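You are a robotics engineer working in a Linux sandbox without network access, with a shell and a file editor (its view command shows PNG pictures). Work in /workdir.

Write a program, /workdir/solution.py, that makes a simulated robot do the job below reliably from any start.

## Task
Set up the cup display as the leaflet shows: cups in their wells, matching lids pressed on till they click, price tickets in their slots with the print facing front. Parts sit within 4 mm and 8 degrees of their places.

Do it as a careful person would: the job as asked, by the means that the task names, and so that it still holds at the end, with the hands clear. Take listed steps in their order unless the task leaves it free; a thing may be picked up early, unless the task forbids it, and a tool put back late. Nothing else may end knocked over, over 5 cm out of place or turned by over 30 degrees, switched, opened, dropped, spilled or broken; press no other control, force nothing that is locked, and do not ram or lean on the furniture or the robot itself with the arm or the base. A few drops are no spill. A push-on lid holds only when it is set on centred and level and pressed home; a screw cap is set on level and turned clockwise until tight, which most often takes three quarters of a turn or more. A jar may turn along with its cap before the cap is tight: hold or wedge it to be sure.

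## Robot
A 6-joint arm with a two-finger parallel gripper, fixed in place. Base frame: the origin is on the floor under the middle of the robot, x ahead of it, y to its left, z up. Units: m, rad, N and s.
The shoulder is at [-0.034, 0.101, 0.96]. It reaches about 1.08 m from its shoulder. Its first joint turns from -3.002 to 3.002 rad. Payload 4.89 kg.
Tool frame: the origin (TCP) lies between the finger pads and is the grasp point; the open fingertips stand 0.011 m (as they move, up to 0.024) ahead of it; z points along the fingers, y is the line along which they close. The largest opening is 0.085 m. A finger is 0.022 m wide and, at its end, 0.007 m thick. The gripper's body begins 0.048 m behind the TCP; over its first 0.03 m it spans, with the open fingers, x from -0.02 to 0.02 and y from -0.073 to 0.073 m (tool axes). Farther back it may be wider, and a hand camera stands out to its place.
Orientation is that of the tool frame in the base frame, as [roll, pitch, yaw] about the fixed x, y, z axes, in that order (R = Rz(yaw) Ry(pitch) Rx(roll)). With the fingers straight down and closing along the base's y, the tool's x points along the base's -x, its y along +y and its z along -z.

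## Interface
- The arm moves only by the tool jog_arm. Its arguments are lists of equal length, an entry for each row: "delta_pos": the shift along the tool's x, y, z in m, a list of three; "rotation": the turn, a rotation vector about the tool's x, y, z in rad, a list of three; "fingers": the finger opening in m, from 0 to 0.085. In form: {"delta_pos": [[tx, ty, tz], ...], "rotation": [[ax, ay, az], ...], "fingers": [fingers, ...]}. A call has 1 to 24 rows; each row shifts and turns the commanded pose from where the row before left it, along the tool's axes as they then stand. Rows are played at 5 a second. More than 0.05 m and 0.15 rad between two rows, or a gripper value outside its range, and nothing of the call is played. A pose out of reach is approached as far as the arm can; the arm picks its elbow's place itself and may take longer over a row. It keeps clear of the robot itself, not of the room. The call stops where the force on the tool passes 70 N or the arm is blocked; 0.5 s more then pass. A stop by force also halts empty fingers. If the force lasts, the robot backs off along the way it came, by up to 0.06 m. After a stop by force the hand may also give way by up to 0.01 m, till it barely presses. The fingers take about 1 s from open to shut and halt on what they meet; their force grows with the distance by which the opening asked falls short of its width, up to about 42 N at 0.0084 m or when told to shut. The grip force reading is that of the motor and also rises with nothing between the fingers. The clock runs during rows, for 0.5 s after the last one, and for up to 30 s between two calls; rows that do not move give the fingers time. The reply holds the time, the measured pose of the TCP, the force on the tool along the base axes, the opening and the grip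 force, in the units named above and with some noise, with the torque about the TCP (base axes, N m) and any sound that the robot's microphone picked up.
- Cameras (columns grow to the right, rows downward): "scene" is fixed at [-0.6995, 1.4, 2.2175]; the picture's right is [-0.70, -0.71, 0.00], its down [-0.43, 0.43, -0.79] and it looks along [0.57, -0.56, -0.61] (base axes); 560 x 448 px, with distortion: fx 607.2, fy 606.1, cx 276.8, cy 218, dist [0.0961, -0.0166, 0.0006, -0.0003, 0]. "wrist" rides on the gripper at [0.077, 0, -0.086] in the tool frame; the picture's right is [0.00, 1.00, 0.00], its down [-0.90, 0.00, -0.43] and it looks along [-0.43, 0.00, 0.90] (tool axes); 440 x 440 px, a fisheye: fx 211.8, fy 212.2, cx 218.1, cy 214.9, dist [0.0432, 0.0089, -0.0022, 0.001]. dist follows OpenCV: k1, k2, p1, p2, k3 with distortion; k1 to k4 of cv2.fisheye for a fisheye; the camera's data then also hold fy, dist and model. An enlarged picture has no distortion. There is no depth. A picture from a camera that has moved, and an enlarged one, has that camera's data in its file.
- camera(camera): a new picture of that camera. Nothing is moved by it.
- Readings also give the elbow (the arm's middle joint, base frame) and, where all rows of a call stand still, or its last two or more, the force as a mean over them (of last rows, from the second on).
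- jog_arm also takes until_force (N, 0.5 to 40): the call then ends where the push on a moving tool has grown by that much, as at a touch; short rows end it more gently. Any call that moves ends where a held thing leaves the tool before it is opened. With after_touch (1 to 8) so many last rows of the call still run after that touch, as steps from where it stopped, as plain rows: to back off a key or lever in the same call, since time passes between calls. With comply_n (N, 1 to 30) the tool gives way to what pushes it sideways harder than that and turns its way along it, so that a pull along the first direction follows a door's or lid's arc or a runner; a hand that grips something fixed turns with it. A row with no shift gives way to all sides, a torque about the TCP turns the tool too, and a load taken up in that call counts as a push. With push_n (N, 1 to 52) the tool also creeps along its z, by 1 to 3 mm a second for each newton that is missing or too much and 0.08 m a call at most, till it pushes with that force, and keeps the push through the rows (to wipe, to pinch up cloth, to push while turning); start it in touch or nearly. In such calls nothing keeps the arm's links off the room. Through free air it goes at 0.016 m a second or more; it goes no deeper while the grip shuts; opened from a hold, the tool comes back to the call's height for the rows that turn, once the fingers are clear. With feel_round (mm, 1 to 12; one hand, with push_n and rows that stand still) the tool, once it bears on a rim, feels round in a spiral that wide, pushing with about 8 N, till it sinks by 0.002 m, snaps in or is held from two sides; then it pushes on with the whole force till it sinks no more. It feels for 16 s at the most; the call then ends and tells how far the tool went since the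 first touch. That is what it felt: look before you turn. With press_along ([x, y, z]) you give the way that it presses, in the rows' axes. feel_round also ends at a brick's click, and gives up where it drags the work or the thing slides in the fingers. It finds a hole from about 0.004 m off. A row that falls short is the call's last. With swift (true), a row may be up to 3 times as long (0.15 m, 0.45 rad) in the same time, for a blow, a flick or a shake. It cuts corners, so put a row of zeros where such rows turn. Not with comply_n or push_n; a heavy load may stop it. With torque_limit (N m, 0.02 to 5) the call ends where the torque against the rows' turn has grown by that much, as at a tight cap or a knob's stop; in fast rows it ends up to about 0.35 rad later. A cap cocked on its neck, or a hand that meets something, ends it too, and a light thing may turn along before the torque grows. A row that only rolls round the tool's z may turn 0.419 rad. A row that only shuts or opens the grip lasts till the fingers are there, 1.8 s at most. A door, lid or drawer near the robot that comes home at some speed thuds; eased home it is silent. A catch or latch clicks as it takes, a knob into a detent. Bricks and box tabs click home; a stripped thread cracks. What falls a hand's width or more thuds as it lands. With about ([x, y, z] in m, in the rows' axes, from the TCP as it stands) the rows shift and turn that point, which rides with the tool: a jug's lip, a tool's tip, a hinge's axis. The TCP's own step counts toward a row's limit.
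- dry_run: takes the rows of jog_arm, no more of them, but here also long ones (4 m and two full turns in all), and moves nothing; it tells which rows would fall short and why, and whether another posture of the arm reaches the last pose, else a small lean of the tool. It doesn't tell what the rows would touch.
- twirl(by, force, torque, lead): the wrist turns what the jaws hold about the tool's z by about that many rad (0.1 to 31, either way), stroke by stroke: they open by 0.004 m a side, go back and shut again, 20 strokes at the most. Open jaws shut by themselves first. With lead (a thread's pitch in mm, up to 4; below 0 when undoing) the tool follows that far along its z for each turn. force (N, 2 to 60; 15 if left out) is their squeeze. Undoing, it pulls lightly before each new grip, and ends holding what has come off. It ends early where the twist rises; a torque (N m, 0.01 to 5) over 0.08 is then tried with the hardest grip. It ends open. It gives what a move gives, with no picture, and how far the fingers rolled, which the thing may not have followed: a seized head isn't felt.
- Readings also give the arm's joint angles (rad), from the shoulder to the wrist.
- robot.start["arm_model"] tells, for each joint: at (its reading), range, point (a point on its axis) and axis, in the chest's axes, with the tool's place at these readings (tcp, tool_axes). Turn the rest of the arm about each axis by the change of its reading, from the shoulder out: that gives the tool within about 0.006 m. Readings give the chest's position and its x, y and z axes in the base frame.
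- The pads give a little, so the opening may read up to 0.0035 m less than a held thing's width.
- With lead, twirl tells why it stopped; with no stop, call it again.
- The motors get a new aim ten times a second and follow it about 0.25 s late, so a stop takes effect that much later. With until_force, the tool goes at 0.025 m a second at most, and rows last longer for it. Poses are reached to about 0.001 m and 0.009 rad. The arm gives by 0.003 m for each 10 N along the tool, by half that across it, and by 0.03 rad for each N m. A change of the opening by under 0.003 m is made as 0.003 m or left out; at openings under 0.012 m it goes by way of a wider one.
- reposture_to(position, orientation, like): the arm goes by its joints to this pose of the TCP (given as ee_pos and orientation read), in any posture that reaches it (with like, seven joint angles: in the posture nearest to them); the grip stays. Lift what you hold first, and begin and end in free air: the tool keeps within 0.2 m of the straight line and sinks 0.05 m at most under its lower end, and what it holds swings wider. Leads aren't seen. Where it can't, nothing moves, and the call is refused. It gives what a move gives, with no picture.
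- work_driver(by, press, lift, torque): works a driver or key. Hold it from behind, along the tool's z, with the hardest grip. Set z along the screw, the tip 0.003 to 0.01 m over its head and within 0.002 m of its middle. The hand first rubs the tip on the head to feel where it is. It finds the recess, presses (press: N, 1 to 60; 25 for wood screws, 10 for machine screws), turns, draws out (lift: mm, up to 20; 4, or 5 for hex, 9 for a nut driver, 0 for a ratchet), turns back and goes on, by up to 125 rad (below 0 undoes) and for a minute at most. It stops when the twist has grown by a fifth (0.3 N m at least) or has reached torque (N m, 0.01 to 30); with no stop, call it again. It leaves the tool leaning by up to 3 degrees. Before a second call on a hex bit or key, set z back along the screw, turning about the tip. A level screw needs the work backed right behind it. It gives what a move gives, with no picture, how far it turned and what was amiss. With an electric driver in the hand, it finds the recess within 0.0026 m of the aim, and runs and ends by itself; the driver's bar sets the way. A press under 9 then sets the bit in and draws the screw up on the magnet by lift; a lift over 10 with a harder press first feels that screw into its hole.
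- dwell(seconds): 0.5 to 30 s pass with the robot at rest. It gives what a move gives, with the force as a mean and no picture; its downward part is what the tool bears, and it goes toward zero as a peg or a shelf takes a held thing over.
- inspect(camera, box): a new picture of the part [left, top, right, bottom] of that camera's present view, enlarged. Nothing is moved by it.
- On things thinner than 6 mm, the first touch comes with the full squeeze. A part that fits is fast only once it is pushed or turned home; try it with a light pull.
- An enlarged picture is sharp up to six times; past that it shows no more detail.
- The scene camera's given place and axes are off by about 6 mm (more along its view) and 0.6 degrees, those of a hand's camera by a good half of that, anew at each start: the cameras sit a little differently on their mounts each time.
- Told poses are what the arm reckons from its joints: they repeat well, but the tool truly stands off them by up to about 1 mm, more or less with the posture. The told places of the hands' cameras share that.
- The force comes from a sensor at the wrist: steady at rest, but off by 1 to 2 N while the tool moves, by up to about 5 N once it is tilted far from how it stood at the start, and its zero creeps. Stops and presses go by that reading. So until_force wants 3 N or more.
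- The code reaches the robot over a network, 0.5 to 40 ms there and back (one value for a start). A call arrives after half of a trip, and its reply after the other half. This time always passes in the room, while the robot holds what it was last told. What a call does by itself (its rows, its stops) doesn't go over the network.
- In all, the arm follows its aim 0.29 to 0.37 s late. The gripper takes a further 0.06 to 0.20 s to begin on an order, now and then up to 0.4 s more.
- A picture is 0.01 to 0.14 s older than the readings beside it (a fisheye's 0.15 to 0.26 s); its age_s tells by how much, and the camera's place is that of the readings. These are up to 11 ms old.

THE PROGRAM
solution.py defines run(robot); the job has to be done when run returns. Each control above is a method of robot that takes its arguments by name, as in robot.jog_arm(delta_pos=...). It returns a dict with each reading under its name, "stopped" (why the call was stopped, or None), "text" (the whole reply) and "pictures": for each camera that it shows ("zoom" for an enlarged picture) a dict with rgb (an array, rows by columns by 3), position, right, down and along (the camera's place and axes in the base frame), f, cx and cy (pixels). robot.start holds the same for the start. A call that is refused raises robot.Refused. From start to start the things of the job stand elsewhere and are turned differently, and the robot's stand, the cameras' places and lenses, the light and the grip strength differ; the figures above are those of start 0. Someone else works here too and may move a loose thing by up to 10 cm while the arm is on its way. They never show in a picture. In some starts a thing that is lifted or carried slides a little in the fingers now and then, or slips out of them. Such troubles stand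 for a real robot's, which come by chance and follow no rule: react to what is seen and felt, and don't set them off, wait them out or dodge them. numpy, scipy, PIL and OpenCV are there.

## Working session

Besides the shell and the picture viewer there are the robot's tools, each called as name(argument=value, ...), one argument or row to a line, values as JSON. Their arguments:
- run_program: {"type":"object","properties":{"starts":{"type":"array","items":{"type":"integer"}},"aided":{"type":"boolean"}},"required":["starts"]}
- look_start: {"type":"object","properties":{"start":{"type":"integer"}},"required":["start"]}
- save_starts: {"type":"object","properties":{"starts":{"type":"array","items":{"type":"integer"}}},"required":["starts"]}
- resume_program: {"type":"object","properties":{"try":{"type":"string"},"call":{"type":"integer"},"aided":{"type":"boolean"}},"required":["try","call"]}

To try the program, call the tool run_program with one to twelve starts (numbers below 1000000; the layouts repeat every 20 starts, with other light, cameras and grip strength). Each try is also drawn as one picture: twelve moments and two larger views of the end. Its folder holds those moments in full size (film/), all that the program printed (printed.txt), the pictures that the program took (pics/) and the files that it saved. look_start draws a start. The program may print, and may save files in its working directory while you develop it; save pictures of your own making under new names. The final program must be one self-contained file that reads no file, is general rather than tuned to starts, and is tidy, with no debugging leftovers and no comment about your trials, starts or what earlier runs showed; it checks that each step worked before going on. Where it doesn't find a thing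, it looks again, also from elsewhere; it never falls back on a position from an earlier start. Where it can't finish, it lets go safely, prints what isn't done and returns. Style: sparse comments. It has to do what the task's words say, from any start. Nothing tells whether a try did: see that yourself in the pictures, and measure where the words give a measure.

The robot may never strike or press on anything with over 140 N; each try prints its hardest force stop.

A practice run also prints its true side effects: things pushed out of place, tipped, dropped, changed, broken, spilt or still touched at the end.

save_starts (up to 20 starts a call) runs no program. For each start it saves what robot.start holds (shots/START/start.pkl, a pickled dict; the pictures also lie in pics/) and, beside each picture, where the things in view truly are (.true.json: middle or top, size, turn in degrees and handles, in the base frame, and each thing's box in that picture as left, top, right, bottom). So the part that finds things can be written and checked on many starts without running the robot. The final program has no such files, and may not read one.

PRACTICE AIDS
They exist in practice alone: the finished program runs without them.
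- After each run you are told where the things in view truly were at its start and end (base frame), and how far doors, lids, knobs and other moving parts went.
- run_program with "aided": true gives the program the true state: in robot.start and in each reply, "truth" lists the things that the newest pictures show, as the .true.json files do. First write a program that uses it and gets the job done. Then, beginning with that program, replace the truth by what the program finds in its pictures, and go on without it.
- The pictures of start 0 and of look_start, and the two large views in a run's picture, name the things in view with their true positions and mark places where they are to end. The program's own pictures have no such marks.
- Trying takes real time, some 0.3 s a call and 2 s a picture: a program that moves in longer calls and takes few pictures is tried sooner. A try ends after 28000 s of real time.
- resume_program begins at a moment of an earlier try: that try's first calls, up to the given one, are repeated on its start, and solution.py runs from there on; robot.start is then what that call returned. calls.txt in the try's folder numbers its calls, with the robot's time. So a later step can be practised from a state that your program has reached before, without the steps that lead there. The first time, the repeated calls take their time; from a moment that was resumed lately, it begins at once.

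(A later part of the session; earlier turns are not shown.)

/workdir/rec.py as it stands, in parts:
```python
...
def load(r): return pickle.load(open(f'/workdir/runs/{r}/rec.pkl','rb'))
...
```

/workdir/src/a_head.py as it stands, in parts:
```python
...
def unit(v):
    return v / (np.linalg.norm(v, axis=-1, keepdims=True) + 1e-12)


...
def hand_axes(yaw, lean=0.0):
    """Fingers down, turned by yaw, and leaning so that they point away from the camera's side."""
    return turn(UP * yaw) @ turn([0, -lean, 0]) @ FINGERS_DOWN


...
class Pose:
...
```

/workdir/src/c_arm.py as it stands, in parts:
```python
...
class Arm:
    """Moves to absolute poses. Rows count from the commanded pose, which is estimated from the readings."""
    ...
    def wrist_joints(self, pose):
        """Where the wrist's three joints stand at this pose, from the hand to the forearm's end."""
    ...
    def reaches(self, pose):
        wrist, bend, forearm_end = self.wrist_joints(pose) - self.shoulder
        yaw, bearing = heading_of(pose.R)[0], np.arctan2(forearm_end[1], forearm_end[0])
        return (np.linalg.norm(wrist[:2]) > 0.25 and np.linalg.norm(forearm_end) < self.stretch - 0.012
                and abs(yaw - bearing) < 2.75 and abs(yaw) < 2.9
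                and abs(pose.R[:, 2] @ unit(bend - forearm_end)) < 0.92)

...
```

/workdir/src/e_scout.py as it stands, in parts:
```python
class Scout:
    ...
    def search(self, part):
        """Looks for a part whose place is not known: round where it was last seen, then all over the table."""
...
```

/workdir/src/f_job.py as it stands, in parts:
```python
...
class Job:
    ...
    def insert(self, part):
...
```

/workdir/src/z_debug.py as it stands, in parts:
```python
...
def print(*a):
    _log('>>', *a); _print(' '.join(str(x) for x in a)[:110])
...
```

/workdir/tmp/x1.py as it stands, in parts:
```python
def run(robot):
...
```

```bash
cd /workdir; cat src/e_scout.py; sed -n 78,190p src/a_head.py
```

```text
class Scout:
    """Takes the hand's camera about and keeps what is known of the table up to date."""

    def __init__(self, table):
        self.table, self.arm = table, table.arm
        self.lens = View(self.arm.reply["pictures"]["wrist"])
        self.told_camera = self.arm.pose.inverse @ self.lens.told
        self.mount, self.white = np.zeros(6), np.ones(3)

    @property
    def camera_in_hand(self):
        return self.told_camera @ Pose(self.mount[:3], turn(self.mount[3:]))

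    def view_of(self, picture):
        return View(picture, self.mount, self.arm.pose, self.arm.opening, self.white)

    def zoom(self, point, half):
        """An enlarged picture that reaches this far round the point."""
        local = (self.arm.pose @ self.camera_in_hand).inverse(point)
        reach = np.arctan(half / np.linalg.norm(local)) * self.lens.focal[0] * 1.05
        middle = np.clip(self.lens.project_local(local), reach, self.lens.size - reach)
        box = np.clip(np.r_[middle - reach, middle + reach], 0, np.tile(self.lens.size, 2))
        reply = self.arm.call("inspect", camera="wrist", box=[int(round(v)) for v in box])
        return self.view_of(reply["pictures"]["zoom"])

    def look(self, point, half, askew, distance, slant, lean):
        """Looks at the point from about this heading, distance and slant, as near as reach and room allow."""
        yaw = self.table.facing + askew
        outward = wrap(np.arctan2(point[1], point[0]) - yaw)
        changes = product((0, 0.25, 0.5, 1), (0, 0.15, -0.15, 0.3, -0.3), (0, 0.03, 0.06, 0.12))
        for share, tilt, farther in sorted(changes, key=lambda c: c[0] * abs(outward) + abs(c[1]) + 5 * c[2]):
            axes = hand_axes(yaw + share * outward, lean + tilt)
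            sight = hand_axes(yaw + share * outward, slant + tilt)[:, 2]
            hand = Pose(point - sight * (distance + farther) - axes @ self.camera_in_hand.p, axes)
            if self.table.allows(hand) and self.table.safe_height(hand, hand, WIDE_OPEN) < hand.p[2]:
                self.table.travel(hand, WIDE_OPEN)
                return self.zoom(point, half)
        raise Trouble("there is no place to look from")

    def overview(self, x, y, askew=0.0):
        slant, lean = (0.15, 0.0) if askew else (0.5, 0.25)
        return self.look(self.table.origin([x, y, 0]), 0.2, askew, 0.33, slant, lean)

    def in_front(self, view, skip=None):
        """The known parts that stand before the camera."""
        return [part for part in self.table.parts if part is not skip and part.pose is not None
                and (part.pose.p - view.camera.p) @ view.camera.R[:, 2] > 0.05]

    def cover(self, view, skip=None, point=None):
        """Where the hand and the known parts stand in the picture; with a point, only what is before it."""
        table = self.table
        depth = np.inf if point is None else np.linalg.norm(point - view.camera.p)
        solids = [part.pose(part.points) for part in self.in_front(view, skip)
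                  if np.linalg.norm(part.pose.p - view.camera.p) < depth
                  and not (skip and skip.kind == "lid" and part is table.cups[skip.index])]
        if point is not None:
            solids += [block.solid(table.board) for block in table.fixtures() if block.screens(point, view.camera.p)]
        return view.hand_mask | view.silhouette(*solids, grow=4)

    # The stand

    def spot_stand(self):
        """Finds the stand roughly, in a wide picture from one place after another."""
        table = self.table
        for x, y in ((0.60, 0.05), (0.66, 0.3), (0.66, -0.2), (0.45, 0.05), (0.45, 0.4), (0.45, -0.35)):
            table.travel(Pose(np.array([x, y, table.board + 0.34]), hand_axes(0, 0.25)), WIDE_OPEN)
            view = self.view_of(self.arm.call("camera", camera="wrist")["pictures"]["wrist"])
            stand = find_white_oblong(view, table.board, table.empty_wells)
            if stand is not None:
                return stand
        raise Trouble("the stand was not found")

    def measure_stand(self, calibrate):
        """Fits the stand, and the camera's mount if asked, to four close views; says whether that worked."""
        table, views, hidden = self.table, [], []
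        for y, side, lean in ((0.1, 1, 0.3), (-0.08, 1, 0.0), (-0.1, -1, 0.3), (0.08, -1, 0.0)):
            slant = lean + (0.05 if table.held else 0.3)
            views.append(self.look(table.stand([-0.02, y, UPPER_TIER]), 0.11, side * np.pi / 2, 0.24, slant, lean))
            if table.held:
                table.held.pose = self.arm.pose @ table.held.in_hand
            hidden.append(self.cover(views[-1]))
        views.append(self.overview(-0.06, 0))
        hidden.append(self.cover(views[-1]))
        wells = table.empty_wells
        leads = [slide_stand(view, table.stand, wells, mask) for view, mask in zip(views, hidden)]
        reaches = (6, 9, 5, 3, 2)
        stand, mount, support = fit_stand(views, table.stand, self.mount, reaches, calibrate, wells, hidden, leads)
        if support < 0.6:
            return False
        table.move_stand(stand)
        if calibrate:
            self.mount, self.white = mount, white_of(views, stand)
        return True

    def find_stand(self, calibrate=False):
        if self.table.stand is not None and self.measure_stand(calibrate):
            return
        for _ in range(2):
            self.table.move_stand(self.spot_stand())
            if self.measure_stand(calibrate):
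                return
        raise Trouble("the stand could not be measured")

    def sees_stand(self, view):
        """Whether the view bears out that the stand is where it was."""
        stand = self.table.stand
        local, at, normals, found = match_stand(view, stand, 5, self.table.empty_wells, self.cover(view))
        if len(local) < 12:
            return True
        errors = abs(((view.project(stand(local)) - at) * normals).sum(1)) / view.scale(stand(local.mean(0)))
        return (found & (errors < 0.0008)).mean() > 0.4

    # The parts

    def survey(self):
        self.find_stand(calibrate=True)
        views = [self.overview(-0.06, -0.32)]
        views += [self.look(self.table.origin([-0.15, y, 0.02]), 0.11, 0, 0.25, 0.7, 0.3) for y in (-0.13, 0, 0.13)]
        views.append(self.overview(-0.06, 0.32))
        for part in self.table.parts:
            self.recognise(part, views)
        for view in views:
            self.note_clutter(view)

    def board_scale(self, view):
        return view.scale(view.on_level(view.size / 2, self.table.board))

    def unexplained(self, view, parts):
        """The pixels on which none of these parts lies."""
        solids = [part.pose(part.points) for part in parts]
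        return view.silhouette(*solids, grow=int(self.board_scale(view) * 0.003) + 1) == 0

    def strays(self, view, part):
        """The blobs of the part's colour that no other known part accounts for."""
        alike = [other for other in self.in_front(view, part)
                 if abs(wrap(np.radians(HUES[other.index] - HUES[part.index]))) < 0.9]
        return view.blobs((view.labels == part.index) & self.unexplained(view, alike), self.board_scale(view))

    def note_clutter(self, view):
        """Coloured things that are no known part become obstacles, until they are seen anew or prove to be a part."""
        table, scale = self.table, self.board_scale(view)
        known = [part.pose.p for part in table.parts if part.pose is not None]
        table.clutter = [block for block in table.clutter if all(block.distance(point) > 0 for point in known)
                         and not view.inside(view.project(block.pose.p), block.radius * view.scale(block.pose.p))]
        mask = ((view.labels >= 0) & self.unexplained(view, self.in_front(view))).astype(np.uint8)
        for blob in view.blobs(cv2.morphologyEx(mask, cv2.MORPH_OPEN, disc(scale * 0.01)), scale):
            points = view.on_level(cv2.findNonZero(blob)[:, 0].astype(float), table.board + 0.03)
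            centre, radius = cv2.minEnclosingCircle(points[:, :2].astype(np.float32))
            middle = np.r_[centre, table.board + 0.03]
            if 0.012 < radius < 0.06 and not table.on_stand(middle):
                table.clutter.append(Block(upright(middle), (0, 0), radius + 0.008, table.board + 0.062, True))

    def recognise(self, part, views):
        """Looks among the stray blobs for the part standing upright on the board or in the rack."""
        table = self.table
        in_rack = part.kind == "ticket"
        part.floor = table.board + RACK_TOP if in_rack else -np.inf
        height = table.board + part.height / 2 + RACK_FLOOR * in_rack
        yaws = table.facing + np.radians(np.arange(-90, 90, 10)) if in_rack else [0]
        best, best_score = None, 0.5
        for view in views:
            for blob in self.strays(view, part):
                reach, middle = blob_extent(blob), view.on_level(blob_middle(blob), height)
                poses = [centred_on(view, part, upright(middle, yaw), reach) for yaw in yaws]
                costs = misfit(view, part, poses, reach)
                if costs.min() > 1.3 or table.on_stand(middle):
                    continue
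                pixels = np.clip(0.003 * view.scale(middle), 3, 10)
                fit = fit_part(part, poses[costs.argmin()], [view], (0.005, 0.005, 0.0004, 0.002, 0.002, 0.1),
                               reaches=(pixels, pixels * 0.7, 2.5, 2, 2))
                score = fit.support + 0.35 - 0.7 * misfit(view, part, [fit.pose], reach)[0]
                if score > best_score and fit.shown > 0.25 and coloured(view, part, fit.pose):
                    best, best_score = (fit.pose, view), score
        if best is None:
            return False
        part.pose = read_print(part, best[0], [best[1]], upright_only=True) if in_rack else best[0]
        part.home = part.home or part.pose
        return True

    def locate(self, part, point, centred=False):
        """Looks closely from three sides for the part near the point, however it lies."""
        table = self.table
        views = [self.look(point, 0.07, askew, 0.24, 0.55, 0.2) for askew in (1.3, 0, -1.3)]
        place = table.place_of(part)
        guesses = [place] if np.linalg.norm(place.p - point) < 0.04 else []
        if self.recognise(part, views):
            if support_of(part, part.pose, views, [self.cover(view, part, part.pose.p) for view in views]) > 0.8:
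                part.pose = right_way_round(part, part.pose, views)
                return True
            guesses.append(part.pose)
            part.forget()
        blobs = [min(self.strays(view, part), default=None,
                     key=lambda blob: np.linalg.norm(blob_middle(blob) - view.project(point))) for view in views]
        seeing = [view for view, blob in zip(views, blobs) if blob is not None]
        blobs = [blob for blob in blobs if blob is not None]
        middle, miss = triangulate(seeing, [blob_middle(blob) for blob in blobs]) if len(blobs) > 1 else (point, np.inf)
        level = table.level_at(middle)
        part.floor = level if level > table.board else -np.inf
        if miss < 0.025 and abs(middle[2] - table.board - 0.04) < 0.07:
            if not centred and np.linalg.norm(middle - point) > 0.04:
                return self.locate(part, middle, centred=True)
            guesses += likely_poses(part, seeing, blobs, middle)
        hidden = [self.cover(view, part, middle) for view in views]
        poses = [fit_part(part, guess, views, [0.005] * 3 + [0.2] * 3, hidden=hidden, reaches=(12, 8, 5, 3, 2, 2)).pose
                 for guess in guesses]
        best_support = LEAST_SUPPORT[part.kind]
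        for pose in poses:
            below_board = table.board - pose(part.points)[:, 2].min()
            shows_colour = any(coloured(view, part, pose, mask) for view, mask in zip(views, hidden))
            if below_board < BOARD_THICKNESS + 0.003 and shows_colour:
                support = support_of(part, pose, views, hidden) - 0.15 * (below_board > 0.003)
                if support > best_support:
                    part.pose, best_support = levelled(part, right_way_round(part, pose, views), level), support
        return part.pose is not None

    def search(self, part):
        """Looks for a part whose place is not known: round where it was last seen, then all over the table."""
        table = self.table
        place = table.place_of(part).p
        last = place if part.last_seen is None else part.last_seen
        if part.last_seen is not None and np.linalg.norm(last - place) < 0.04 and self.locate(part, place):
            return
        near = table.origin.inverse(last)[:2]
        spots = sorted(product((-0.12, 0.1), (-0.38, -0.13, 0.13, 0.38)), key=lambda spot: np.linalg.norm(spot - near))
        tried = []
        for spot, askew in [(near, 0), (near, -np.pi / 2), *product(spots, [0]), *product(spots, [-np.pi / 2])]:
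            with suppress(Trouble):
                view = self.overview(*spot, askew)
                points = [view.on_level(blob_middle(blob), table.board + 0.015) for blob in self.strays(view, part)]
                for point in sorted(points, key=lambda point: np.linalg.norm(point - last))[:3]:
                    if sum(np.linalg.norm(point - other) < 0.03 for other in tried) < 2:
                        tried.append(point)
                        if self.locate(part, point):
                            self.note_clutter(view)
                            return
        raise Trouble("it was not found")

    def confirm(self, part, trusted):
        """Measures a resting part from where the hand is; says whether it is there."""
        view = self.zoom(part.pose.p, 0.045 if part.kind == "ticket" else 0.075)
        for attempt in range(2):
            spread, axes = (0.004, 0.004, 0.003 if part.kind == "ticket" else 0.0004, 0.001, 0.001, 0.05), np.eye(3)
            if part.stands_on_edge(part.pose):
                spread, axes = (0.004, 0.004, 0.0004, 0.003, 0.05, 0.05), part.pose.R
            fit = fit_part(part, part.pose, [view], spread, axes, hidden=[self.cover(view, part, part.pose.p)],
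                           reaches=(9, 6, 4, 2.5, 2))
            if fit.support > (LEAST_SUPPORT[part.kind] if trusted or coloured(view, part, fit.pose) else 0.85):
                part.pose = fit.pose
                if part.kind != "ticket":
                    self.note_clutter(view)
                return True
            if trusted:
                return True
            if attempt or part.kind == "ticket" or not self.recognise(part, [view]):
                return False

    def front_view(self, y, half):
        return self.look(self.table.stand([-0.05, y, 0.035]), half, 0, 0.15 + half, 0.85, 0.45)

    def seated(self, part, view):
        """Whether the view shows the part in its place."""
        table = self.table
        place = table.place_of(part)
        part.floor = table.level_at(place.p)
        ticket = part.kind == "ticket"
        spread = (0.001, 0.003, 0.003, 0.1, 0.03, 0.02) if ticket else (0.002, 0.002, 0.001, 0.02, 0.02, 0.002)
        fit = fit_outline(part, place, [view], spread, place.R, hidden=[self.cover(view, part, place.p)],
                          reaches=(10, 7, 4, 2.5, 2), by_colour=ticket)
        pose = read_print(part, fit.pose, [view]) if ticket else fit.pose
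        if fit.support > LEAST_SUPPORT[part.kind] and coloured(view, part, pose) and table.in_place(part, pose):
            part.pose = pose
            return True
        return False




@dataclass(frozen=True)
class Pose:
    p: np.ndarray
    R: np.ndarray

    def __call__(self, points):
        return np.asarray(points) @ self.R.T + self.p

    def __matmul__(self, other):
        return Pose(self(other.p), self.R @ other.R)

    @property
    def inverse(self):
        return Pose(-self.R.T @ self.p, self.R.T)

    @property
    def yaw(self):
        return np.arctan2(self.R[1, 0], self.R[0, 0])

    @property
    def tilt(self):
        return np.arccos(np.clip(self.R[2, 2], -1, 1))

    def shifted(self, shift):
        return Pose(self.p + shift, self.R)

    def nudged(self, twist):
        return Pose(self.p + twist[:3], turn(twist[3:]) @ self.R)

    def twist_to(self, other):
        return np.r_[other.p - self.p, turn_vector(other.R @ self.R.T)]


def upright(p, yaw=0.0):
    return Pose(np.array(p, float), turn(UP * yaw))


def tip_reach(opening):
    """How far the fingertips stand ahead of the TCP."""
    return np.sqrt(0.0575 ** 2 - (opening / 2 - 0.0057) ** 2) - 0.0335


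def hand_pieces(opening):
    """The hand as convex pieces in the tool frame."""
    tip, y = tip_reach(opening), opening / 2
    swing = 0.8 * (1 - np.clip(opening / WIDE_OPEN, 0, 1)) - 0.12
    knuckle_y, knuckle_z = 0.0376 + 0.0317 * np.cos(swing), -0.0835 + 0.0317 * np.sin(swing)
    profiles = [
        (0.0110, [(y, tip), (y + 0.007, tip), (y + 0.013, tip - 0.005), (y + 0.013, tip - 0.038), (y, tip - 0.038)]),
        (0.0135, [(y + 0.003, tip - 0.038), (y + 0.013, tip - 0.036), (y + 0.031, tip - 0.047),
                  (knuckle_y, knuckle_z), (knuckle_y - 0.014, knuckle_z - 0.006), (y + 0.003, tip - 0.05)]),
        (0.0195, [(y + 0.002, tip - 0.042), (y + 0.012, tip - 0.040), (0.019, -0.078), (0.007, -0.078)])]
    pieces = [np.array([[x, side * py, pz] for x in (-half, half) for py, pz in profile])
              for half, profile in profiles for side in (-1, 1)]
    return pieces + [np.vstack([corners((-0.014, 0.014), (-0.03, 0.03), (-0.048,)), ring(0.038, -0.08, 12)])]


@lru_cache(maxsize=None)
def hand_cloud(millimetres):
    """Points all over the hand at this opening, its camera and the wrist, in the tool frame."""
    pieces = hand_pieces(millimetres / 1000) + [corners((0.058, 0.102), (-0.02, 0.02), (-0.074, -0.1))]
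    points = [(piece[:, None] + piece[None]).reshape(-1, 3) / 2 if len(piece) <= 12 else piece for piece in pieces]
    points += [ring(radius, z, 12) for radius, z in ((0.04, -0.11), (0.042, -0.15), (0.045, -0.19), (0.06, -0.24))]
    return np.unique(np.vstack(points).round(4), axis=0)


class Part:
    """A cup, lid or ticket. Its frame is at its middle with z up; a ticket's print faces -x.

    What is below its floor is hidden in a slot or well. Its home is where it was found at first.
    """

    def __init__(self, kind, index):
        self.kind, self.index = kind, index
        self.name = f"{COLOURS[index]} {kind}"
        self.pose = self.home = self.last_seen = self.in_hand = None
        self.floor = -np.inf
        self.placed = self.snapped = False
        if kind == "cup":
            self.radius, self.height = CUP_RADIUS[index], CUP_HEIGHT[index]
            tube = [(self.radius - RIM_TUBE * (1 - np.cos(a)), self.height / 2 - RIM_TUBE * (1 - np.sin(a)))
                    for a in np.radians([-45, 0, 45, 90])]
            self.points = np.vstack([ring(FOOT_SHARE * self.radius, -self.height / 2)] + [ring(r, z) for r, z in tube])
        elif kind == "lid":
            self.radius, self.height = CUP_RADIUS[index] + LID_OVERHANG, LID_HEIGHT
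            self.points = np.vstack([ring(self.radius, -LID_HEIGHT / 2), ring(self.radius, LID_HEIGHT / 2 - 0.001),
                                     ring(self.radius - 0.0005, LID_HEIGHT / 2)])
        else:
            self.radius, self.height = TICKET[1] / 2, TICKET[2]
            self.points = corners(*[(-s / 2, s / 2) for s in TICKET])

    def shape(self, pose):
        """Its points at this pose, as far as they show."""
        return np.maximum(pose(self.points), [-np.inf, -np.inf, self.floor])

    def stands_on_edge(self, pose):
        return self.kind == "ticket" and pose.R[2, 2] > 0.8

    def resting(self, point, axes):
        """Its pose when it is turned like this and set down on the point."""
        return Pose(point - UP * (self.points @ axes[2]).min(), axes)

    def forget(self):
        if self.pose is not None:
            self.last_seen = self.pose.p
        self.pose, self.placed = None, False
```

```bash
cd /workdir; tail -40 solution.py; python3 -c "
import pickle
d=pickle.load(open('runs/024_start2/dry.pkl','rb'))
print(len(d))
for x in d[:3]: print(x)
s=pickle.load(open('runs/024_start2/start.pkl','rb'))
print(s['arm_model'])
"
```

```text
        table = self.table
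        self.scout.survey()
        for reviews_left in (2, 1, 0):
            for parts in (table.cups, table.lids, table.tickets):
                self.complete(parts)
            if reviews_left:
                self.review()
            if not self.pending(table.parts):
                break

    def withdraw(self):
        self.free_hand()
        point = self.arm.aim.p if self.table.stand is None else self.table.stand([-0.15, 0, 0.25])
        self.table.travel(Pose(point, hand_axes(0)), WIDE_OPEN)


def run(robot):
    job = Job(robot)
    for step in (job.work, job.withdraw):
        try:
            step()
        except Trouble as trouble:
            print(f"Stopped: {trouble}")
    missing = [part.name for part in job.table.parts if not part.placed]
    print("Not done: " + ", ".join(missing) if missing else "The display is set up.")


def run(robot):
    import pickle
    arm = Arm(robot); start = arm.pose; out = []
    for P in ((0.45, 0.0, 0.80), (0.62, -0.2, 0.77), (0.62, 0.45, 0.85), (0.8, 0.1, 0.77), (0.47, -0.35, 0.77), (0.5, 0.2, 1.0)):
        for yaw in np.radians(np.arange(-165, 166, 15)):
            for sign in (1, -1):
                leans = sign * np.r_[0, 0.3, np.arange(0.5, 1.32, 0.05)]
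                path = [start, Pose(np.array(P), start.R), Pose(np.array(P), hand_axes(yaw / 2))] + [Pose(np.array(P), hand_axes(yaw, l)) for l in leans]
                rows = [a.inverse @ b for a, b in zip(path, path[1:])]
                r = robot.dry_run(delta_pos=[x.p.tolist() for x in rows], rotation=[turn_vector(x.R).tolist() for x in rows], fingers=[0.06] * len(rows))
                out.append((P, yaw, leans, {k: v for k, v in r.items() if k != 'pictures'}))
    pickle.dump(out, open('dry.pkl', 'wb'))
    pickle.dump({k: v for k, v in robot.start.items() if k != 'pictures'}, open('start.pkl', 'wb'))
276
((0.45, 0.0, 0.8), np.float64(-2.8797932657906435), array([0.  , 0.3 , 0.5 , 0.55, 0.6 , 0.65, 0.7 , 0.75, 0.8 , 0.85, 0.9 ,
       0.95, 1.  , 1.05, 1.1 , 1.15, 1.2 , 1.25, 1.3 ]), {'stopped': None, 'text': 'every row is in reach', 'every row is in reach': ''})
((0.45, 0.0, 0.8), np.float64(-2.8797932657906435), array([-0.  , -0.3 , -0.5 , -0.55, -0.6 , -0.65, -0.7 , -0.75, -0.8 ,
       -0.85, -0.9 , -0.95, -1.  , -1.05, -1.1 , -1.15, -1.2 , -1.25,
       -1.3 ]), {'stopped': None, 'text': "would fall short: row 7, 8, 9, 10, 11, 12, 13, 14, 15, 16, 17, 18, 19, 20, 21 (row 7: the arm would meet the robot's body; short by 0.0 m and 0.105 rad; another posture of the arm reaches the last pose)", 'would fall short': "row 7, 8, 9, 10, 11, 12, 13, 14, 15, 16, 17, 18, 19, 20, 21 (row 7: the arm would meet the robot's body; short by 0.0 m and 0.105 rad; another posture of the arm reaches the last pose)"})
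((0.45, 0.0, 0.8), np.float64(-2.6179938779914944), array([0.  , 0.3 , 0.5 , 0.55, 0.6 , 0.65, 0.7 , 0.75, 0.8 , 0.85, 0.9 ,
       0.95, 1.  , 1.05, 1.1 , 1.15, 1.2 , 1.25, 1.3 ]), {'stopped': None, 'text': 'every row is in reach', 'every row is in reach': ''})
{'at': [-0.76096, 0.07697, 0.0, 1.87937, 1.95599, 1.57062, -0.75992], 'range': [[-2.96706, 2.96706], [-1.65806, 1.95477], [0.0, 0.0], [0.03491, 2.86234], [-1.15192, 4.76475], [-2.96706, 2.96706], [-3.05433, 3.05433]], 'point': [[0.06, 0.0, 0.0], [0.1552, 0.0999, 0.0], [0.1552, 0.0999, 0.0], [0.0885, -0.0175, 0.4237], [0.3515, -0.268, 0.2763], [0.4391, -0.176, 0.2763], [0.5115, -0.2449, 0.1763]], 'axis': [[0.0, 0.0, 1.0], [0.6896, 0.7242, 0.0], [0.0, 0.0, 0.0], [0.6896, 0.7242, 0.0], [-0.6896, -0.7242, 0.0], [-0.7242, 0.6896, 0.0003], [-0.0001, 0.0003, -1.0]], 'slides': [False, False, False, False, False, False, False], 'tcp': [0.5115, -0.2449, 0.0342], 'tool_axes': [[-1.0, 0.001, 0.0001], [0.001, 1.0, 0.0003], [-0.0001, 0.0003, -1.0]]}
```

```bash
cd /workdir; cat > t28.py <<'EOF'
import pickle, re, numpy as np, importlib.util, sys
import subprocess
subprocess.run('cat src/[a-y]_*.py > tmp/sol_f.py', shell=True)
sys.path.insert(0,'tmp'); import sol_f as S
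d=pickle.load(open('runs/024_start2/dry.pkl','rb'))
st=pickle.load(open('runs/024_start2/start.pkl','rb'))
class R: start=st; Refused=Exception
arm=S.Arm(R)
def fold(pose):
    w,b,f=arm.wrist_joints(pose)
    return pose.R[:,2]@S.unit(b-f)
last=None
for P,yaw,leans,r in d:
    if P!=last: print('---',P); last=P
    t=r['text']
    if 'every row' in t: continue
    m=re.search(r'row ([\d, ]+) \(row (\d+): ([^;]*);',t)
    rows=[int(x) for x in m.group(1).split(',')]
    first=rows[0]-3
    if first<0: print('  yaw %4.0f early'%np.degrees(yaw), t[:150]); continue
    pose=S.Pose(np.array(P),S.hand_axes(yaw,leans[first])); prev=S.Pose(np.array(P),S.hand_axes(yaw,leans[max(first-1,0)]))
    print('  yaw %4.0f lean %5.2f fold %.2f (prev %.2f) reaches %d n=%d %s'%(np.degrees(yaw),leans[first],fold(pose),fold(prev),arm.reaches(pose),len(rows),m.group(3)[:40]))
EOF
python3 t28.py
```

```text
--- (0.45, 0.0, 0.8)
  yaw -165 lean -0.60 fold 0.46 (prev 0.41) reaches 1 n=15 the arm would meet the robot's body
  yaw -150 lean -0.65 fold 0.58 (prev 0.54) reaches 1 n=14 the arm would meet the robot's body
  yaw  -75 lean  1.10 fold -0.89 (prev -0.87) reaches 1 n=5 the arm would meet the robot's body
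  yaw  -60 lean  1.25 fold -0.91 (prev -0.89) reaches 1 n=2 the arm would meet the robot's body
  yaw  -45 lean  1.30 fold -0.76 (prev -0.75) reaches 1 n=1 the arm would meet the robot's body
  yaw  -30 lean  0.85 fold -0.24 (prev -0.22) reaches 0 n=10 the arm would meet the robot's body
  yaw  -15 lean  0.65 fold 0.09 (prev 0.08) reaches 1 n=14 the arm would meet the robot's body
  yaw    0 lean  0.55 fold 0.27 (prev 0.23) reaches 1 n=16 the arm would meet the robot's body
  yaw   15 lean  0.60 fold 0.46 (prev 0.41) reaches 1 n=15 the arm would meet the robot's body
  yaw   30 lean  0.65 fold 0.58 (prev 0.54) reaches 1 n=14 the arm would meet the robot's body
  yaw  105 lean -1.10 fold -0.89 (prev -0.87) reaches 1 n=5 the arm would meet the robot's body
  yaw  120 lean -1.25 fold -0.91 (prev -0.89) reaches 1 n=2 the arm would meet the robot's body
  yaw  135 lean -1.30 fold -0.76 (prev -0.75) reaches 1 n=1 the arm would meet the robot's body
  yaw  150 lean  1.25 fold 0.10 (prev 0.10) reaches 0 n=2 joint 6 at its end (1 is at the shoulder
  yaw  150 lean -0.85 fold -0.24 (prev -0.22) reaches 0 n=10 the arm would meet the robot's body
  yaw  165 lean  0.00 fold 0.00 (prev 0.00) reaches 0 n=19 joint 6 at its end (1 is at the shoulder
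  yaw  165 lean -0.00 fold 0.00 (prev 0.00) reaches 0 n=19 joint 6 at its end (1 is at the shoulder
--- (0.62, -0.2, 0.77)
  yaw -105 lean  1.20 fold -0.93 (prev -0.91) reaches 0 n=3 the arm would meet the robot's body
  yaw  -90 lean  1.15 fold -0.89 (prev -0.87) reaches 1 n=4 the arm would meet the robot's body
  yaw   75 lean -1.20 fold -0.93 (prev -0.91) reaches 0 n=3 the arm would meet the robot's body
  yaw   90 lean -1.15 fold -0.89 (prev -0.87) reaches 1 n=4 the arm would meet the robot's body
  yaw  150 lean  0.00 fold 0.00 (prev 0.00) reaches 0 n=19 joint 6 at its end (1 is at the shoulder
  yaw  150 lean -0.00 fold 0.00 (prev 0.00) reaches 0 n=19 joint 6 at its end (1 is at the shoulder
  yaw  165 lean  0.00 fold 0.00 (prev 0.00) reaches 0 n=19 joint 6 at its end (1 is at the shoulder
  yaw  165 lean -0.00 fold 0.00 (prev 0.00) reaches 0 n=19 joint 6 at its end (1 is at the shoulder
--- (0.62, 0.45, 0.85)
  yaw -165 lean  0.00 fold 0.00 (prev 0.00) reaches 0 n=19 joint 6 at its end (1 is at the shoulder
  yaw -165 lean -0.00 fold 0.00 (prev 0.00) reaches 0 n=19 joint 6 at its end (1 is at the shoulder
  yaw -150 lean  0.30 fold -0.01 (prev 0.00) reaches 0 n=18 joint 6 at its end (1 is at the shoulder
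  yaw -150 lean -0.30 fold 0.01 (prev 0.00) reaches 0 n=18 joint 6 at its end (1 is at the shoulder
  yaw -135 lean  0.85 fold -0.18 (prev -0.17) reaches 0 n=10 joint 3 at its end (1 is at the shoulder
  yaw -120 lean  0.90 fold -0.34 (prev -0.33) reaches 0 n=9 joint 3 at its end (1 is at the shoulder
  yaw -105 lean  1.05 fold -0.52 (prev -0.51) reaches 0 n=6 joint 3 at its end (1 is at the shoulder
  yaw  -90 lean  1.25 fold -0.71 (prev -0.70) reaches 0 n=2 joint 3 at its end (1 is at the shoulder
  yaw  -45 lean  1.15 fold -0.91 (prev -0.89) reaches 1 n=4 the arm would meet the robot's body
  yaw  -30 lean  1.15 fold -0.88 (prev -0.86) reaches 1 n=4 the arm would meet the robot's body
  yaw  -15 lean -1.25 fold 0.51 (prev 0.51) reaches 0 n=2 joint 3 at its end (1 is at the shoulder
  yaw    0 lean -1.05 fold 0.32 (prev 0.31) reaches 0 n=6 joint 3 at its end (1 is at the shoulder
  yaw   15 lean -0.90 fold 0.14 (prev 0.14) reaches 0 n=9 joint 3 at its end (1 is at the shoulder
  yaw   30 lean -0.85 fold -0.02 (prev -0.02) reaches 0 n=10 joint 3 at its end (1 is at the shoulder
  yaw   45 lean -0.85 fold -0.18 (prev -0.17) reaches 0 n=10 joint 3 at its end (1 is at the shoulder
  yaw   60 lean -0.90 fold -0.34 (prev -0.33) reaches 0 n=9 joint 3 at its end (1 is at the shoulder
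  yaw   75 lean -1.05 fold -0.52 (prev -0.51) reaches 0 n=6 joint 3 at its end (1 is at the shoulder
  yaw   90 lean -1.25 fold -0.71 (prev -0.70) reaches 0 n=2 joint 3 at its end (1 is at the shoulder
  yaw  135 lean -1.15 fold -0.91 (prev -0.89) reaches 1 n=4 the arm would meet the robot's body
  yaw  150 lean -1.15 fold -0.88 (prev -0.86) reaches 1 n=4 the arm would meet the robot's body
  yaw  165 lean  1.25 fold 0.51 (prev 0.51) reaches 0 n=2 joint 3 at its end (1 is at the shoulder
--- (0.8, 0.1, 0.77)
  yaw -165 lean  0.80 fold -0.18 (prev -0.17) reaches 0 n=11 joint 3 at its end (1 is at the shoulder
  yaw -150 lean  0.85 fold -0.33 (prev -0.32) reaches 0 n=10 joint 3 at its end (1 is at the shoulder
  yaw -135 lean  0.95 fold -0.50 (prev -0.49) reaches 0 n=8 joint 3 at its end (1 is at the shoulder
  yaw -120 lean  1.15 fold -0.70 (prev -0.68) reaches 0 n=4 joint 3 at its end (1 is at the shoulder
  yaw  -75 lean  1.10 fold -0.89 (prev -0.87) reaches 1 n=5 the arm would meet the robot's body
  yaw  -60 lean  1.15 fold -0.88 (prev -0.85) reaches 1 n=4 the arm would meet the robot's body
  yaw  -45 lean -1.10 fold 0.49 (prev 0.48) reaches 0 n=5 joint 3 at its end (1 is at the shoulder
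  yaw  -30 lean -0.90 fold 0.29 (prev 0.28) reaches 0 n=9 joint 3 at its end (1 is at the shoulder
  yaw  -15 lean -0.80 fold 0.12 (prev 0.12) reaches 0 n=11 joint 3 at its end (1 is at the shoulder
  yaw    0 lean -0.80 fold -0.03 (prev -0.03) reaches 0 n=11 joint 3 at its end (1 is at the shoulder
  yaw   15 lean -0.80 fold -0.18 (prev -0.17) reaches 0 n=11 joint 3 at its end (1 is at the shoulder
  yaw   30 lean -0.85 fold -0.33 (prev -0.32) reaches 0 n=10 joint 3 at its end (1 is at the shoulder
  yaw   45 lean -0.95 fold -0.50 (prev -0.49) reaches 0 n=8 joint 3 at its end (1 is at the shoulder
  yaw   60 lean -1.15 fold -0.70 (prev -0.68) reaches 0 n=4 joint 3 at its end (1 is at the shoulder
  yaw  105 lean -1.10 fold -0.89 (prev -0.87) reaches 1 n=5 the arm would meet the robot's body
  yaw  120 lean -1.15 fold -0.88 (prev -0.85) reaches 1 n=4 the arm would meet the robot's body
  yaw  135 lean  1.10 fold 0.49 (prev 0.48) reaches 0 n=5 joint 3 at its end (1 is at the shoulder
  yaw  150 lean  0.90 fold 0.29 (prev 0.28) reaches 0 n=9 joint 3 at its end (1 is at the shoulder
  yaw  165 lean  0.80 fold 0.12 (prev 0.12) reaches 0 n=11 joint 3 at its end (1 is at the shoulder
--- (0.47, -0.35, 0.77)
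  yaw -120 lean  1.10 fold -0.89 (prev -0.87) reaches 1 n=5 the arm would meet the robot's body
  yaw -105 lean  1.20 fold -0.89 (prev -0.87) reaches 1 n=3 the arm would meet the robot's body
  yaw  -45 lean  0.95 fold 0.22 (prev 0.21) reaches 1 n=8 the arm would meet the robot's body
  yaw  -30 lean  0.90 fold 0.49 (prev 0.46) reaches 1 n=9 the arm would meet the robot's body
  yaw  -15 lean  1.00 fold 0.73 (prev 0.70) reaches 1 n=7 the arm would meet the robot's body
  yaw    0 lean  1.25 fold 0.94 (prev 0.92) reaches 0 n=2 the arm would meet the robot's body
  yaw   60 lean -1.10 fold -0.89 (prev -0.87) reaches 1 n=5 the arm would meet the robot's body
  yaw   75 lean -1.25 fold -0.91 (prev -0.89) reaches 1 n=2 the arm would meet the robot's body
  yaw  120 lean  0.75 fold 0.05 (prev 0.04) reaches 0 n=12 joint 6 at its end (1 is at the shoulder
  yaw  120 lean -1.30 fold -0.15 (prev -0.15) reaches 0 n=1 joint 6 at its end (1 is at the shoulder
  yaw  135 lean  0.00 fold 0.00 (prev 0.00) reaches 0 n=19 joint 6 at its end (1 is at the shoulder
  yaw  135 lean -0.00 fold 0.00 (prev 0.00) reaches 0 n=19 joint 6 at its end (1 is at the shoulder
  yaw  150 lean  0.00 fold 0.00 (prev 0.00) reaches 0 n=19 joint 6 at its end (1 is at the shoulder
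  yaw  150 lean -0.00 fold 0.00 (prev 0.00) reaches 0 n=19 joint 6 at its end (1 is at the shoulder
  yaw  165 lean  0.00 fold 0.00 (prev 0.00) reaches 0 n=19 joint 6 at its end (1 is at the shoulder
  yaw  165 lean -0.00 fold 0.00 (prev 0.00) reaches 0 n=19 joint 6 at its end (1 is at the shoulder
--- (0.5, 0.2, 1.0)
  yaw -165 lean  1.05 fold -0.07 (prev -0.07) reaches 0 n=6 joint 6 at its end (1 is at the shoulder
  yaw  -60 lean  1.25 fold -0.94 (prev -0.93) reaches 0 n=2 the arm would meet the robot's body
  yaw  -45 lean  1.10 fold -0.87 (prev -0.85) reaches 1 n=5 the arm would meet the robot's body
  yaw  120 lean -1.25 fold -0.94 (prev -0.93) reaches 0 n=2 the arm would meet the robot's body
  yaw  135 lean -1.10 fold -0.87 (prev -0.85) reaches 1 n=5 the arm would meet the robot's body
```

```bash
cd /workdir; cat rec.py; grep -n "!" runs/023_start2/log.txt | tail -20; python3 - <<'EOF'
import pickle, numpy as np
np.set_printoptions(precision=3, suppress=True, linewidth=200)
R=pickle.load(open('runs/023_start2/rec.pkl','rb'))
for i,(n,kw,r) in enumerate(R):
    if any('out of reach' in k for k in r) or (r.get('stopped') and 'as much as was asked' not in r['stopped']):
        print(i,n,len(kw.get('delta_pos',[])),r['ee_pos'],r['joint angles'],[ (k,v) for k,v in r.items() if 'out of reach' in k], r['stopped'])
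EOF
```

```text
import pickle,sys,numpy as np
def load(r): return pickle.load(open(f'/workdir/runs/{r}/rec.pkl','rb'))
def show(R,a,b):
    for i in range(a,min(b,len(R))):
        n,kw,rep=R[i]
        if n=='jog_arm':
            d=np.array(kw['delta_pos']).sum(0)*1e3
            o={k:v for k,v in kw.items() if k not in('delta_pos','rotation','fingers')}
            print(i,'t%.1f'%rep['t'],'rows',len(kw['delta_pos']),'d',d.round(1),'f%.4f'%kw['fingers'][-1],o,'->',(np.array(rep['ee_pos'])*1e3).round(1),'F',rep['contact_force'],'T',rep['wrist_torque'],'w',rep['opening'],rep['finger_force'],(rep['stopped'] or '')[:60],rep.get('heard') or '')
        else: print(i,n,kw)
if __name__=='__main__':
    R=load(sys.argv[1])
    for a,b in zip(sys.argv[2::2],sys.argv[3::2]): show(R,int(a),int(b)); print()
55:   ! 125 206.6 [0.7714, 0.0099, 0.8291]  snap
64:   ! 140 230.3 [0.7718, 0.0778, 0.8249]  snap
73:   ! 155 254.7 [0.772, 0.1461, 0.8219]  snap
82:   ! 170 279.7 [0.772, 0.2146, 0.8153]  snap
91:   ! 186 307.2 [0.771, 0.2827, 0.8101]  snap
100:   ! 201 334.1 [0.771, 0.3504, 0.8062]  snap
139:   ! 307 530.9 [0.6326, -0.1959, 0.755] stopped in row 2: the force on the tool passed its limit at  None
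141:   ! 308 532.9 [0.6989, -0.2904, 0.7892] stopped in row 2: the arm was blocked (forearm on something  None
143:   ! 309 534.1 [0.694, -0.2872, 0.7788] stopped in row 1: the arm was blocked (forearm on something  None
282 jog_arm 9 [0.616, -0.1409, 0.833] [-0.101, 0.726, 0.0, 1.953, 2.787, 2.691, -1.691] [('out of reach, approached as far as the arm can', "row 4 (row 4: the arm would meet the robot's body; short by 0.014 m and 0.07 rad)")] None
284 jog_arm 6 [0.616, -0.1411, 0.8329] [-0.101, 0.728, 0.0, 1.953, 2.789, 2.693, -1.691] [('out of reach, approached as far as the arm can', "row 1 (row 1: the arm would meet the robot's body; short by 0.014 m and 0.07 rad)")] None
297 jog_arm 10 [0.616, -0.1688, 0.826] [-0.162, 0.714, 0.0, 1.918, 2.69, 2.628, -1.634] [('out of reach, approached as far as the arm can', "row 6 (row 6: the arm would meet the robot's body; short by 0.002 m and 0.105 rad)")] None
299 jog_arm 8 [0.6156, -0.169, 0.825] [-0.162, 0.716, 0.0, 1.92, 2.695, 2.628, -1.637] [('out of reach, approached as far as the arm can', "row 2 (row 2: the arm would meet the robot's body; short by 0.004 m and 0.017 rad)")] None
300 jog_arm 14 [0.6151, -0.1683, 0.7745] [-0.155, 0.862, 0.0, 1.934, 2.979, 2.655, -1.78] [('out of reach, approached as far as the arm can', "row 12 (row 12: the arm would meet the robot's body; short by 0.005 m and 0.0 rad)")] None
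305 jog_arm 4 [0.6153, -0.1681, 0.7669] [-0.155, 0.88, 0.0, 1.929, 2.99, 2.655, -1.78] [('out of reach, approached as far as the arm can', "row 1 (row 1: the arm would meet the robot's body; short by 0.005 m and 0.0 rad)")] None
306 jog_arm 3 [0.6153, -0.1682, 0.769] [-0.155, 0.876, 0.0, 1.93, 2.988, 2.655, -1.78] [('out of reach, approached as far as the arm can', "row 1 (row 1: the arm would meet the robot's body; short by 0.018 m and 0.0 rad)")] None
307 jog_arm 15 [0.6326, -0.1959, 0.755] [-0.178, 1.016, 0.0, 1.815, 3.082, 2.782, -1.614] [('out of reach, approached as far as the arm can', "row 1 (row 1: the arm would meet the robot's body; short by 0.029 m and 0.0 rad)")] stopped in row 2: the force on the tool passed its limit at 198 N (the readings are from after the stop); the commanded pose is now the measured one
308 jog_arm 3 [0.6989, -0.2904, 0.7892] [-0.278, 1.141, 0.0, 1.466, 2.848, 3.005, -0.986] [] stopped in row 2: the arm was blocked (forearm on something outside); the commanded pose is now the measured one
309 jog_arm 2 [0.694, -0.2872, 0.7788] [-0.272, 1.154, 0.0, 1.468, 2.815, 3.002, -0.925] [] stopped in row 1: the arm was blocked (forearm on something outside); the commanded pose is now the measured one
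310 jog_arm 20 [0.6992, -0.2881, 0.7778] [-0.272, 1.166, 0.0, 1.447, 2.836, 3.0, -0.927] [('out of reach, approached as far as the arm can', 'row 1 (row 1: joint 5 at its end (1 is at the shoulder); short by 0.032 m and 0.0 rad)')] None
312 jog_arm 24 [0.6992, -0.2881, 0.7778] [-0.272, 1.166, 0.0, 1.447, 2.836, 3.0, -0.925] [('out of reach, approached as far as the arm can', 'row 1 (row 1: joint 5 at its end (1 is at the shoulder); short by 0.033 m and 0.0 rad)')] None
```

```bash
cd /workdir; cat >> t28.py <<'EOF'
print('=== body cases')
np.set_printoptions(precision=3, suppress=True, linewidth=200)
print(arm.shoulder, st['chest position'])
ok=[]
for P,yaw,leans,r in d:
    t=r['text']
    m=re.search(r'row ([\d, ]+) \(row (\d+): ([^;]*);',t)
    first=len(leans) if not m else int(m.group(2))-3
    for l in leans[:max(first,0)]:
        ok.append(arm.wrist_joints(S.Pose(np.array(P),S.hand_axes(yaw,l))))
    if m and 'body' in m.group(3):
        pose=S.Pose(np.array(P),S.hand_axes(yaw,leans[first]))
        if fold(pose)>-0.8:
            J=arm.wrist_joints(pose); print(P,round(np.degrees(yaw)),round(leans[first],2),J.ravel(), np.linalg.norm(J[:,:2],axis=1), np.linalg.norm(J[:,:2]-arm.shoulder[:2],axis=1))
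ok=np.array(ok); print(np.sort(np.linalg.norm(ok[:,:,:2],axis=2).min(1))[:40:2])
EOF
python3 t28.py | sed -n '/=== body/,$p'
```

```text
=== body cases
[0.06 0.   0.96] [-0.0001, 0.0001, 0.9601]
(0.45, 0.0, 0.8) -165 -0.6 [ 0.318 -0.035  1.     0.246  0.023  0.962  0.162 -0.082  0.962] [0.32  0.247 0.181] [0.261 0.187 0.131]
(0.45, 0.0, 0.8) -150 -0.65 [ 0.323 -0.073  0.993  0.254 -0.004  0.973  0.159 -0.099  0.973] [0.331 0.254 0.187] [0.273 0.194 0.14 ]
(0.45, 0.0, 0.8) -45 1.3 [0.285 0.165 0.865 0.244 0.16  0.774 0.261 0.027 0.774] [0.329 0.291 0.263] [0.279 0.243 0.203]
(0.45, 0.0, 0.8) -30 0.85 [ 0.293  0.091  0.96   0.226  0.104  0.886  0.2   -0.027  0.886] [0.306 0.249 0.202] [0.25  0.196 0.143]
(0.45, 0.0, 0.8) -15 0.65 [ 0.308  0.038  0.993  0.235  0.07   0.933  0.182 -0.053  0.933] [0.311 0.245 0.189] [0.251 0.189 0.133]
(0.45, 0.0, 0.8) 0 0.55 [ 0.323  0.     1.006  0.247  0.045  0.96   0.179 -0.07   0.96 ] [0.323 0.251 0.193] [0.264 0.193 0.139]
(0.45, 0.0, 0.8) 15 0.6 [ 0.318 -0.035  1.     0.246  0.023  0.962  0.162 -0.082  0.962] [0.32  0.247 0.181] [0.261 0.187 0.131]
(0.45, 0.0, 0.8) 30 0.65 [ 0.323 -0.073  0.993  0.254 -0.004  0.973  0.159 -0.099  0.973] [0.331 0.254 0.187] [0.273 0.194 0.14 ]
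(0.45, 0.0, 0.8) 135 -1.3 [0.285 0.165 0.865 0.244 0.16  0.774 0.261 0.027 0.774] [0.329 0.291 0.263] [0.279 0.243 0.203]
(0.45, 0.0, 0.8) 150 -0.85 [ 0.293  0.091  0.96   0.226  0.104  0.886  0.2   -0.027  0.886] [0.306 0.249 0.202] [0.25  0.196 0.143]
(0.47, -0.35, 0.77) -45 0.95 [ 0.331 -0.211  0.911  0.302 -0.159  0.831  0.185 -0.224  0.831] [0.392 0.341 0.29 ] [0.343 0.289 0.256]
(0.47, -0.35, 0.77) -30 0.9 [ 0.306 -0.255  0.92   0.279 -0.189  0.85   0.155 -0.239  0.85 ] [0.398 0.337 0.285] [0.354 0.29  0.257]
(0.47, -0.35, 0.77) -15 1.0 [ 0.273 -0.297  0.901  0.254 -0.22   0.84   0.124 -0.253  0.84 ] [0.404 0.336 0.282] [0.366 0.293 0.261]
(0.47, -0.35, 0.77) 0 1.25 [ 0.24  -0.35   0.846  0.228 -0.257  0.81   0.095 -0.275  0.81 ] [0.425 0.344 0.291] [0.394 0.308 0.277]
[0.192 0.196 0.196 0.196 0.197 0.197 0.197 0.199 0.199 0.202 0.203 0.203 0.204 0.205 0.205 0.206 0.208 0.208 0.209 0.211]
```

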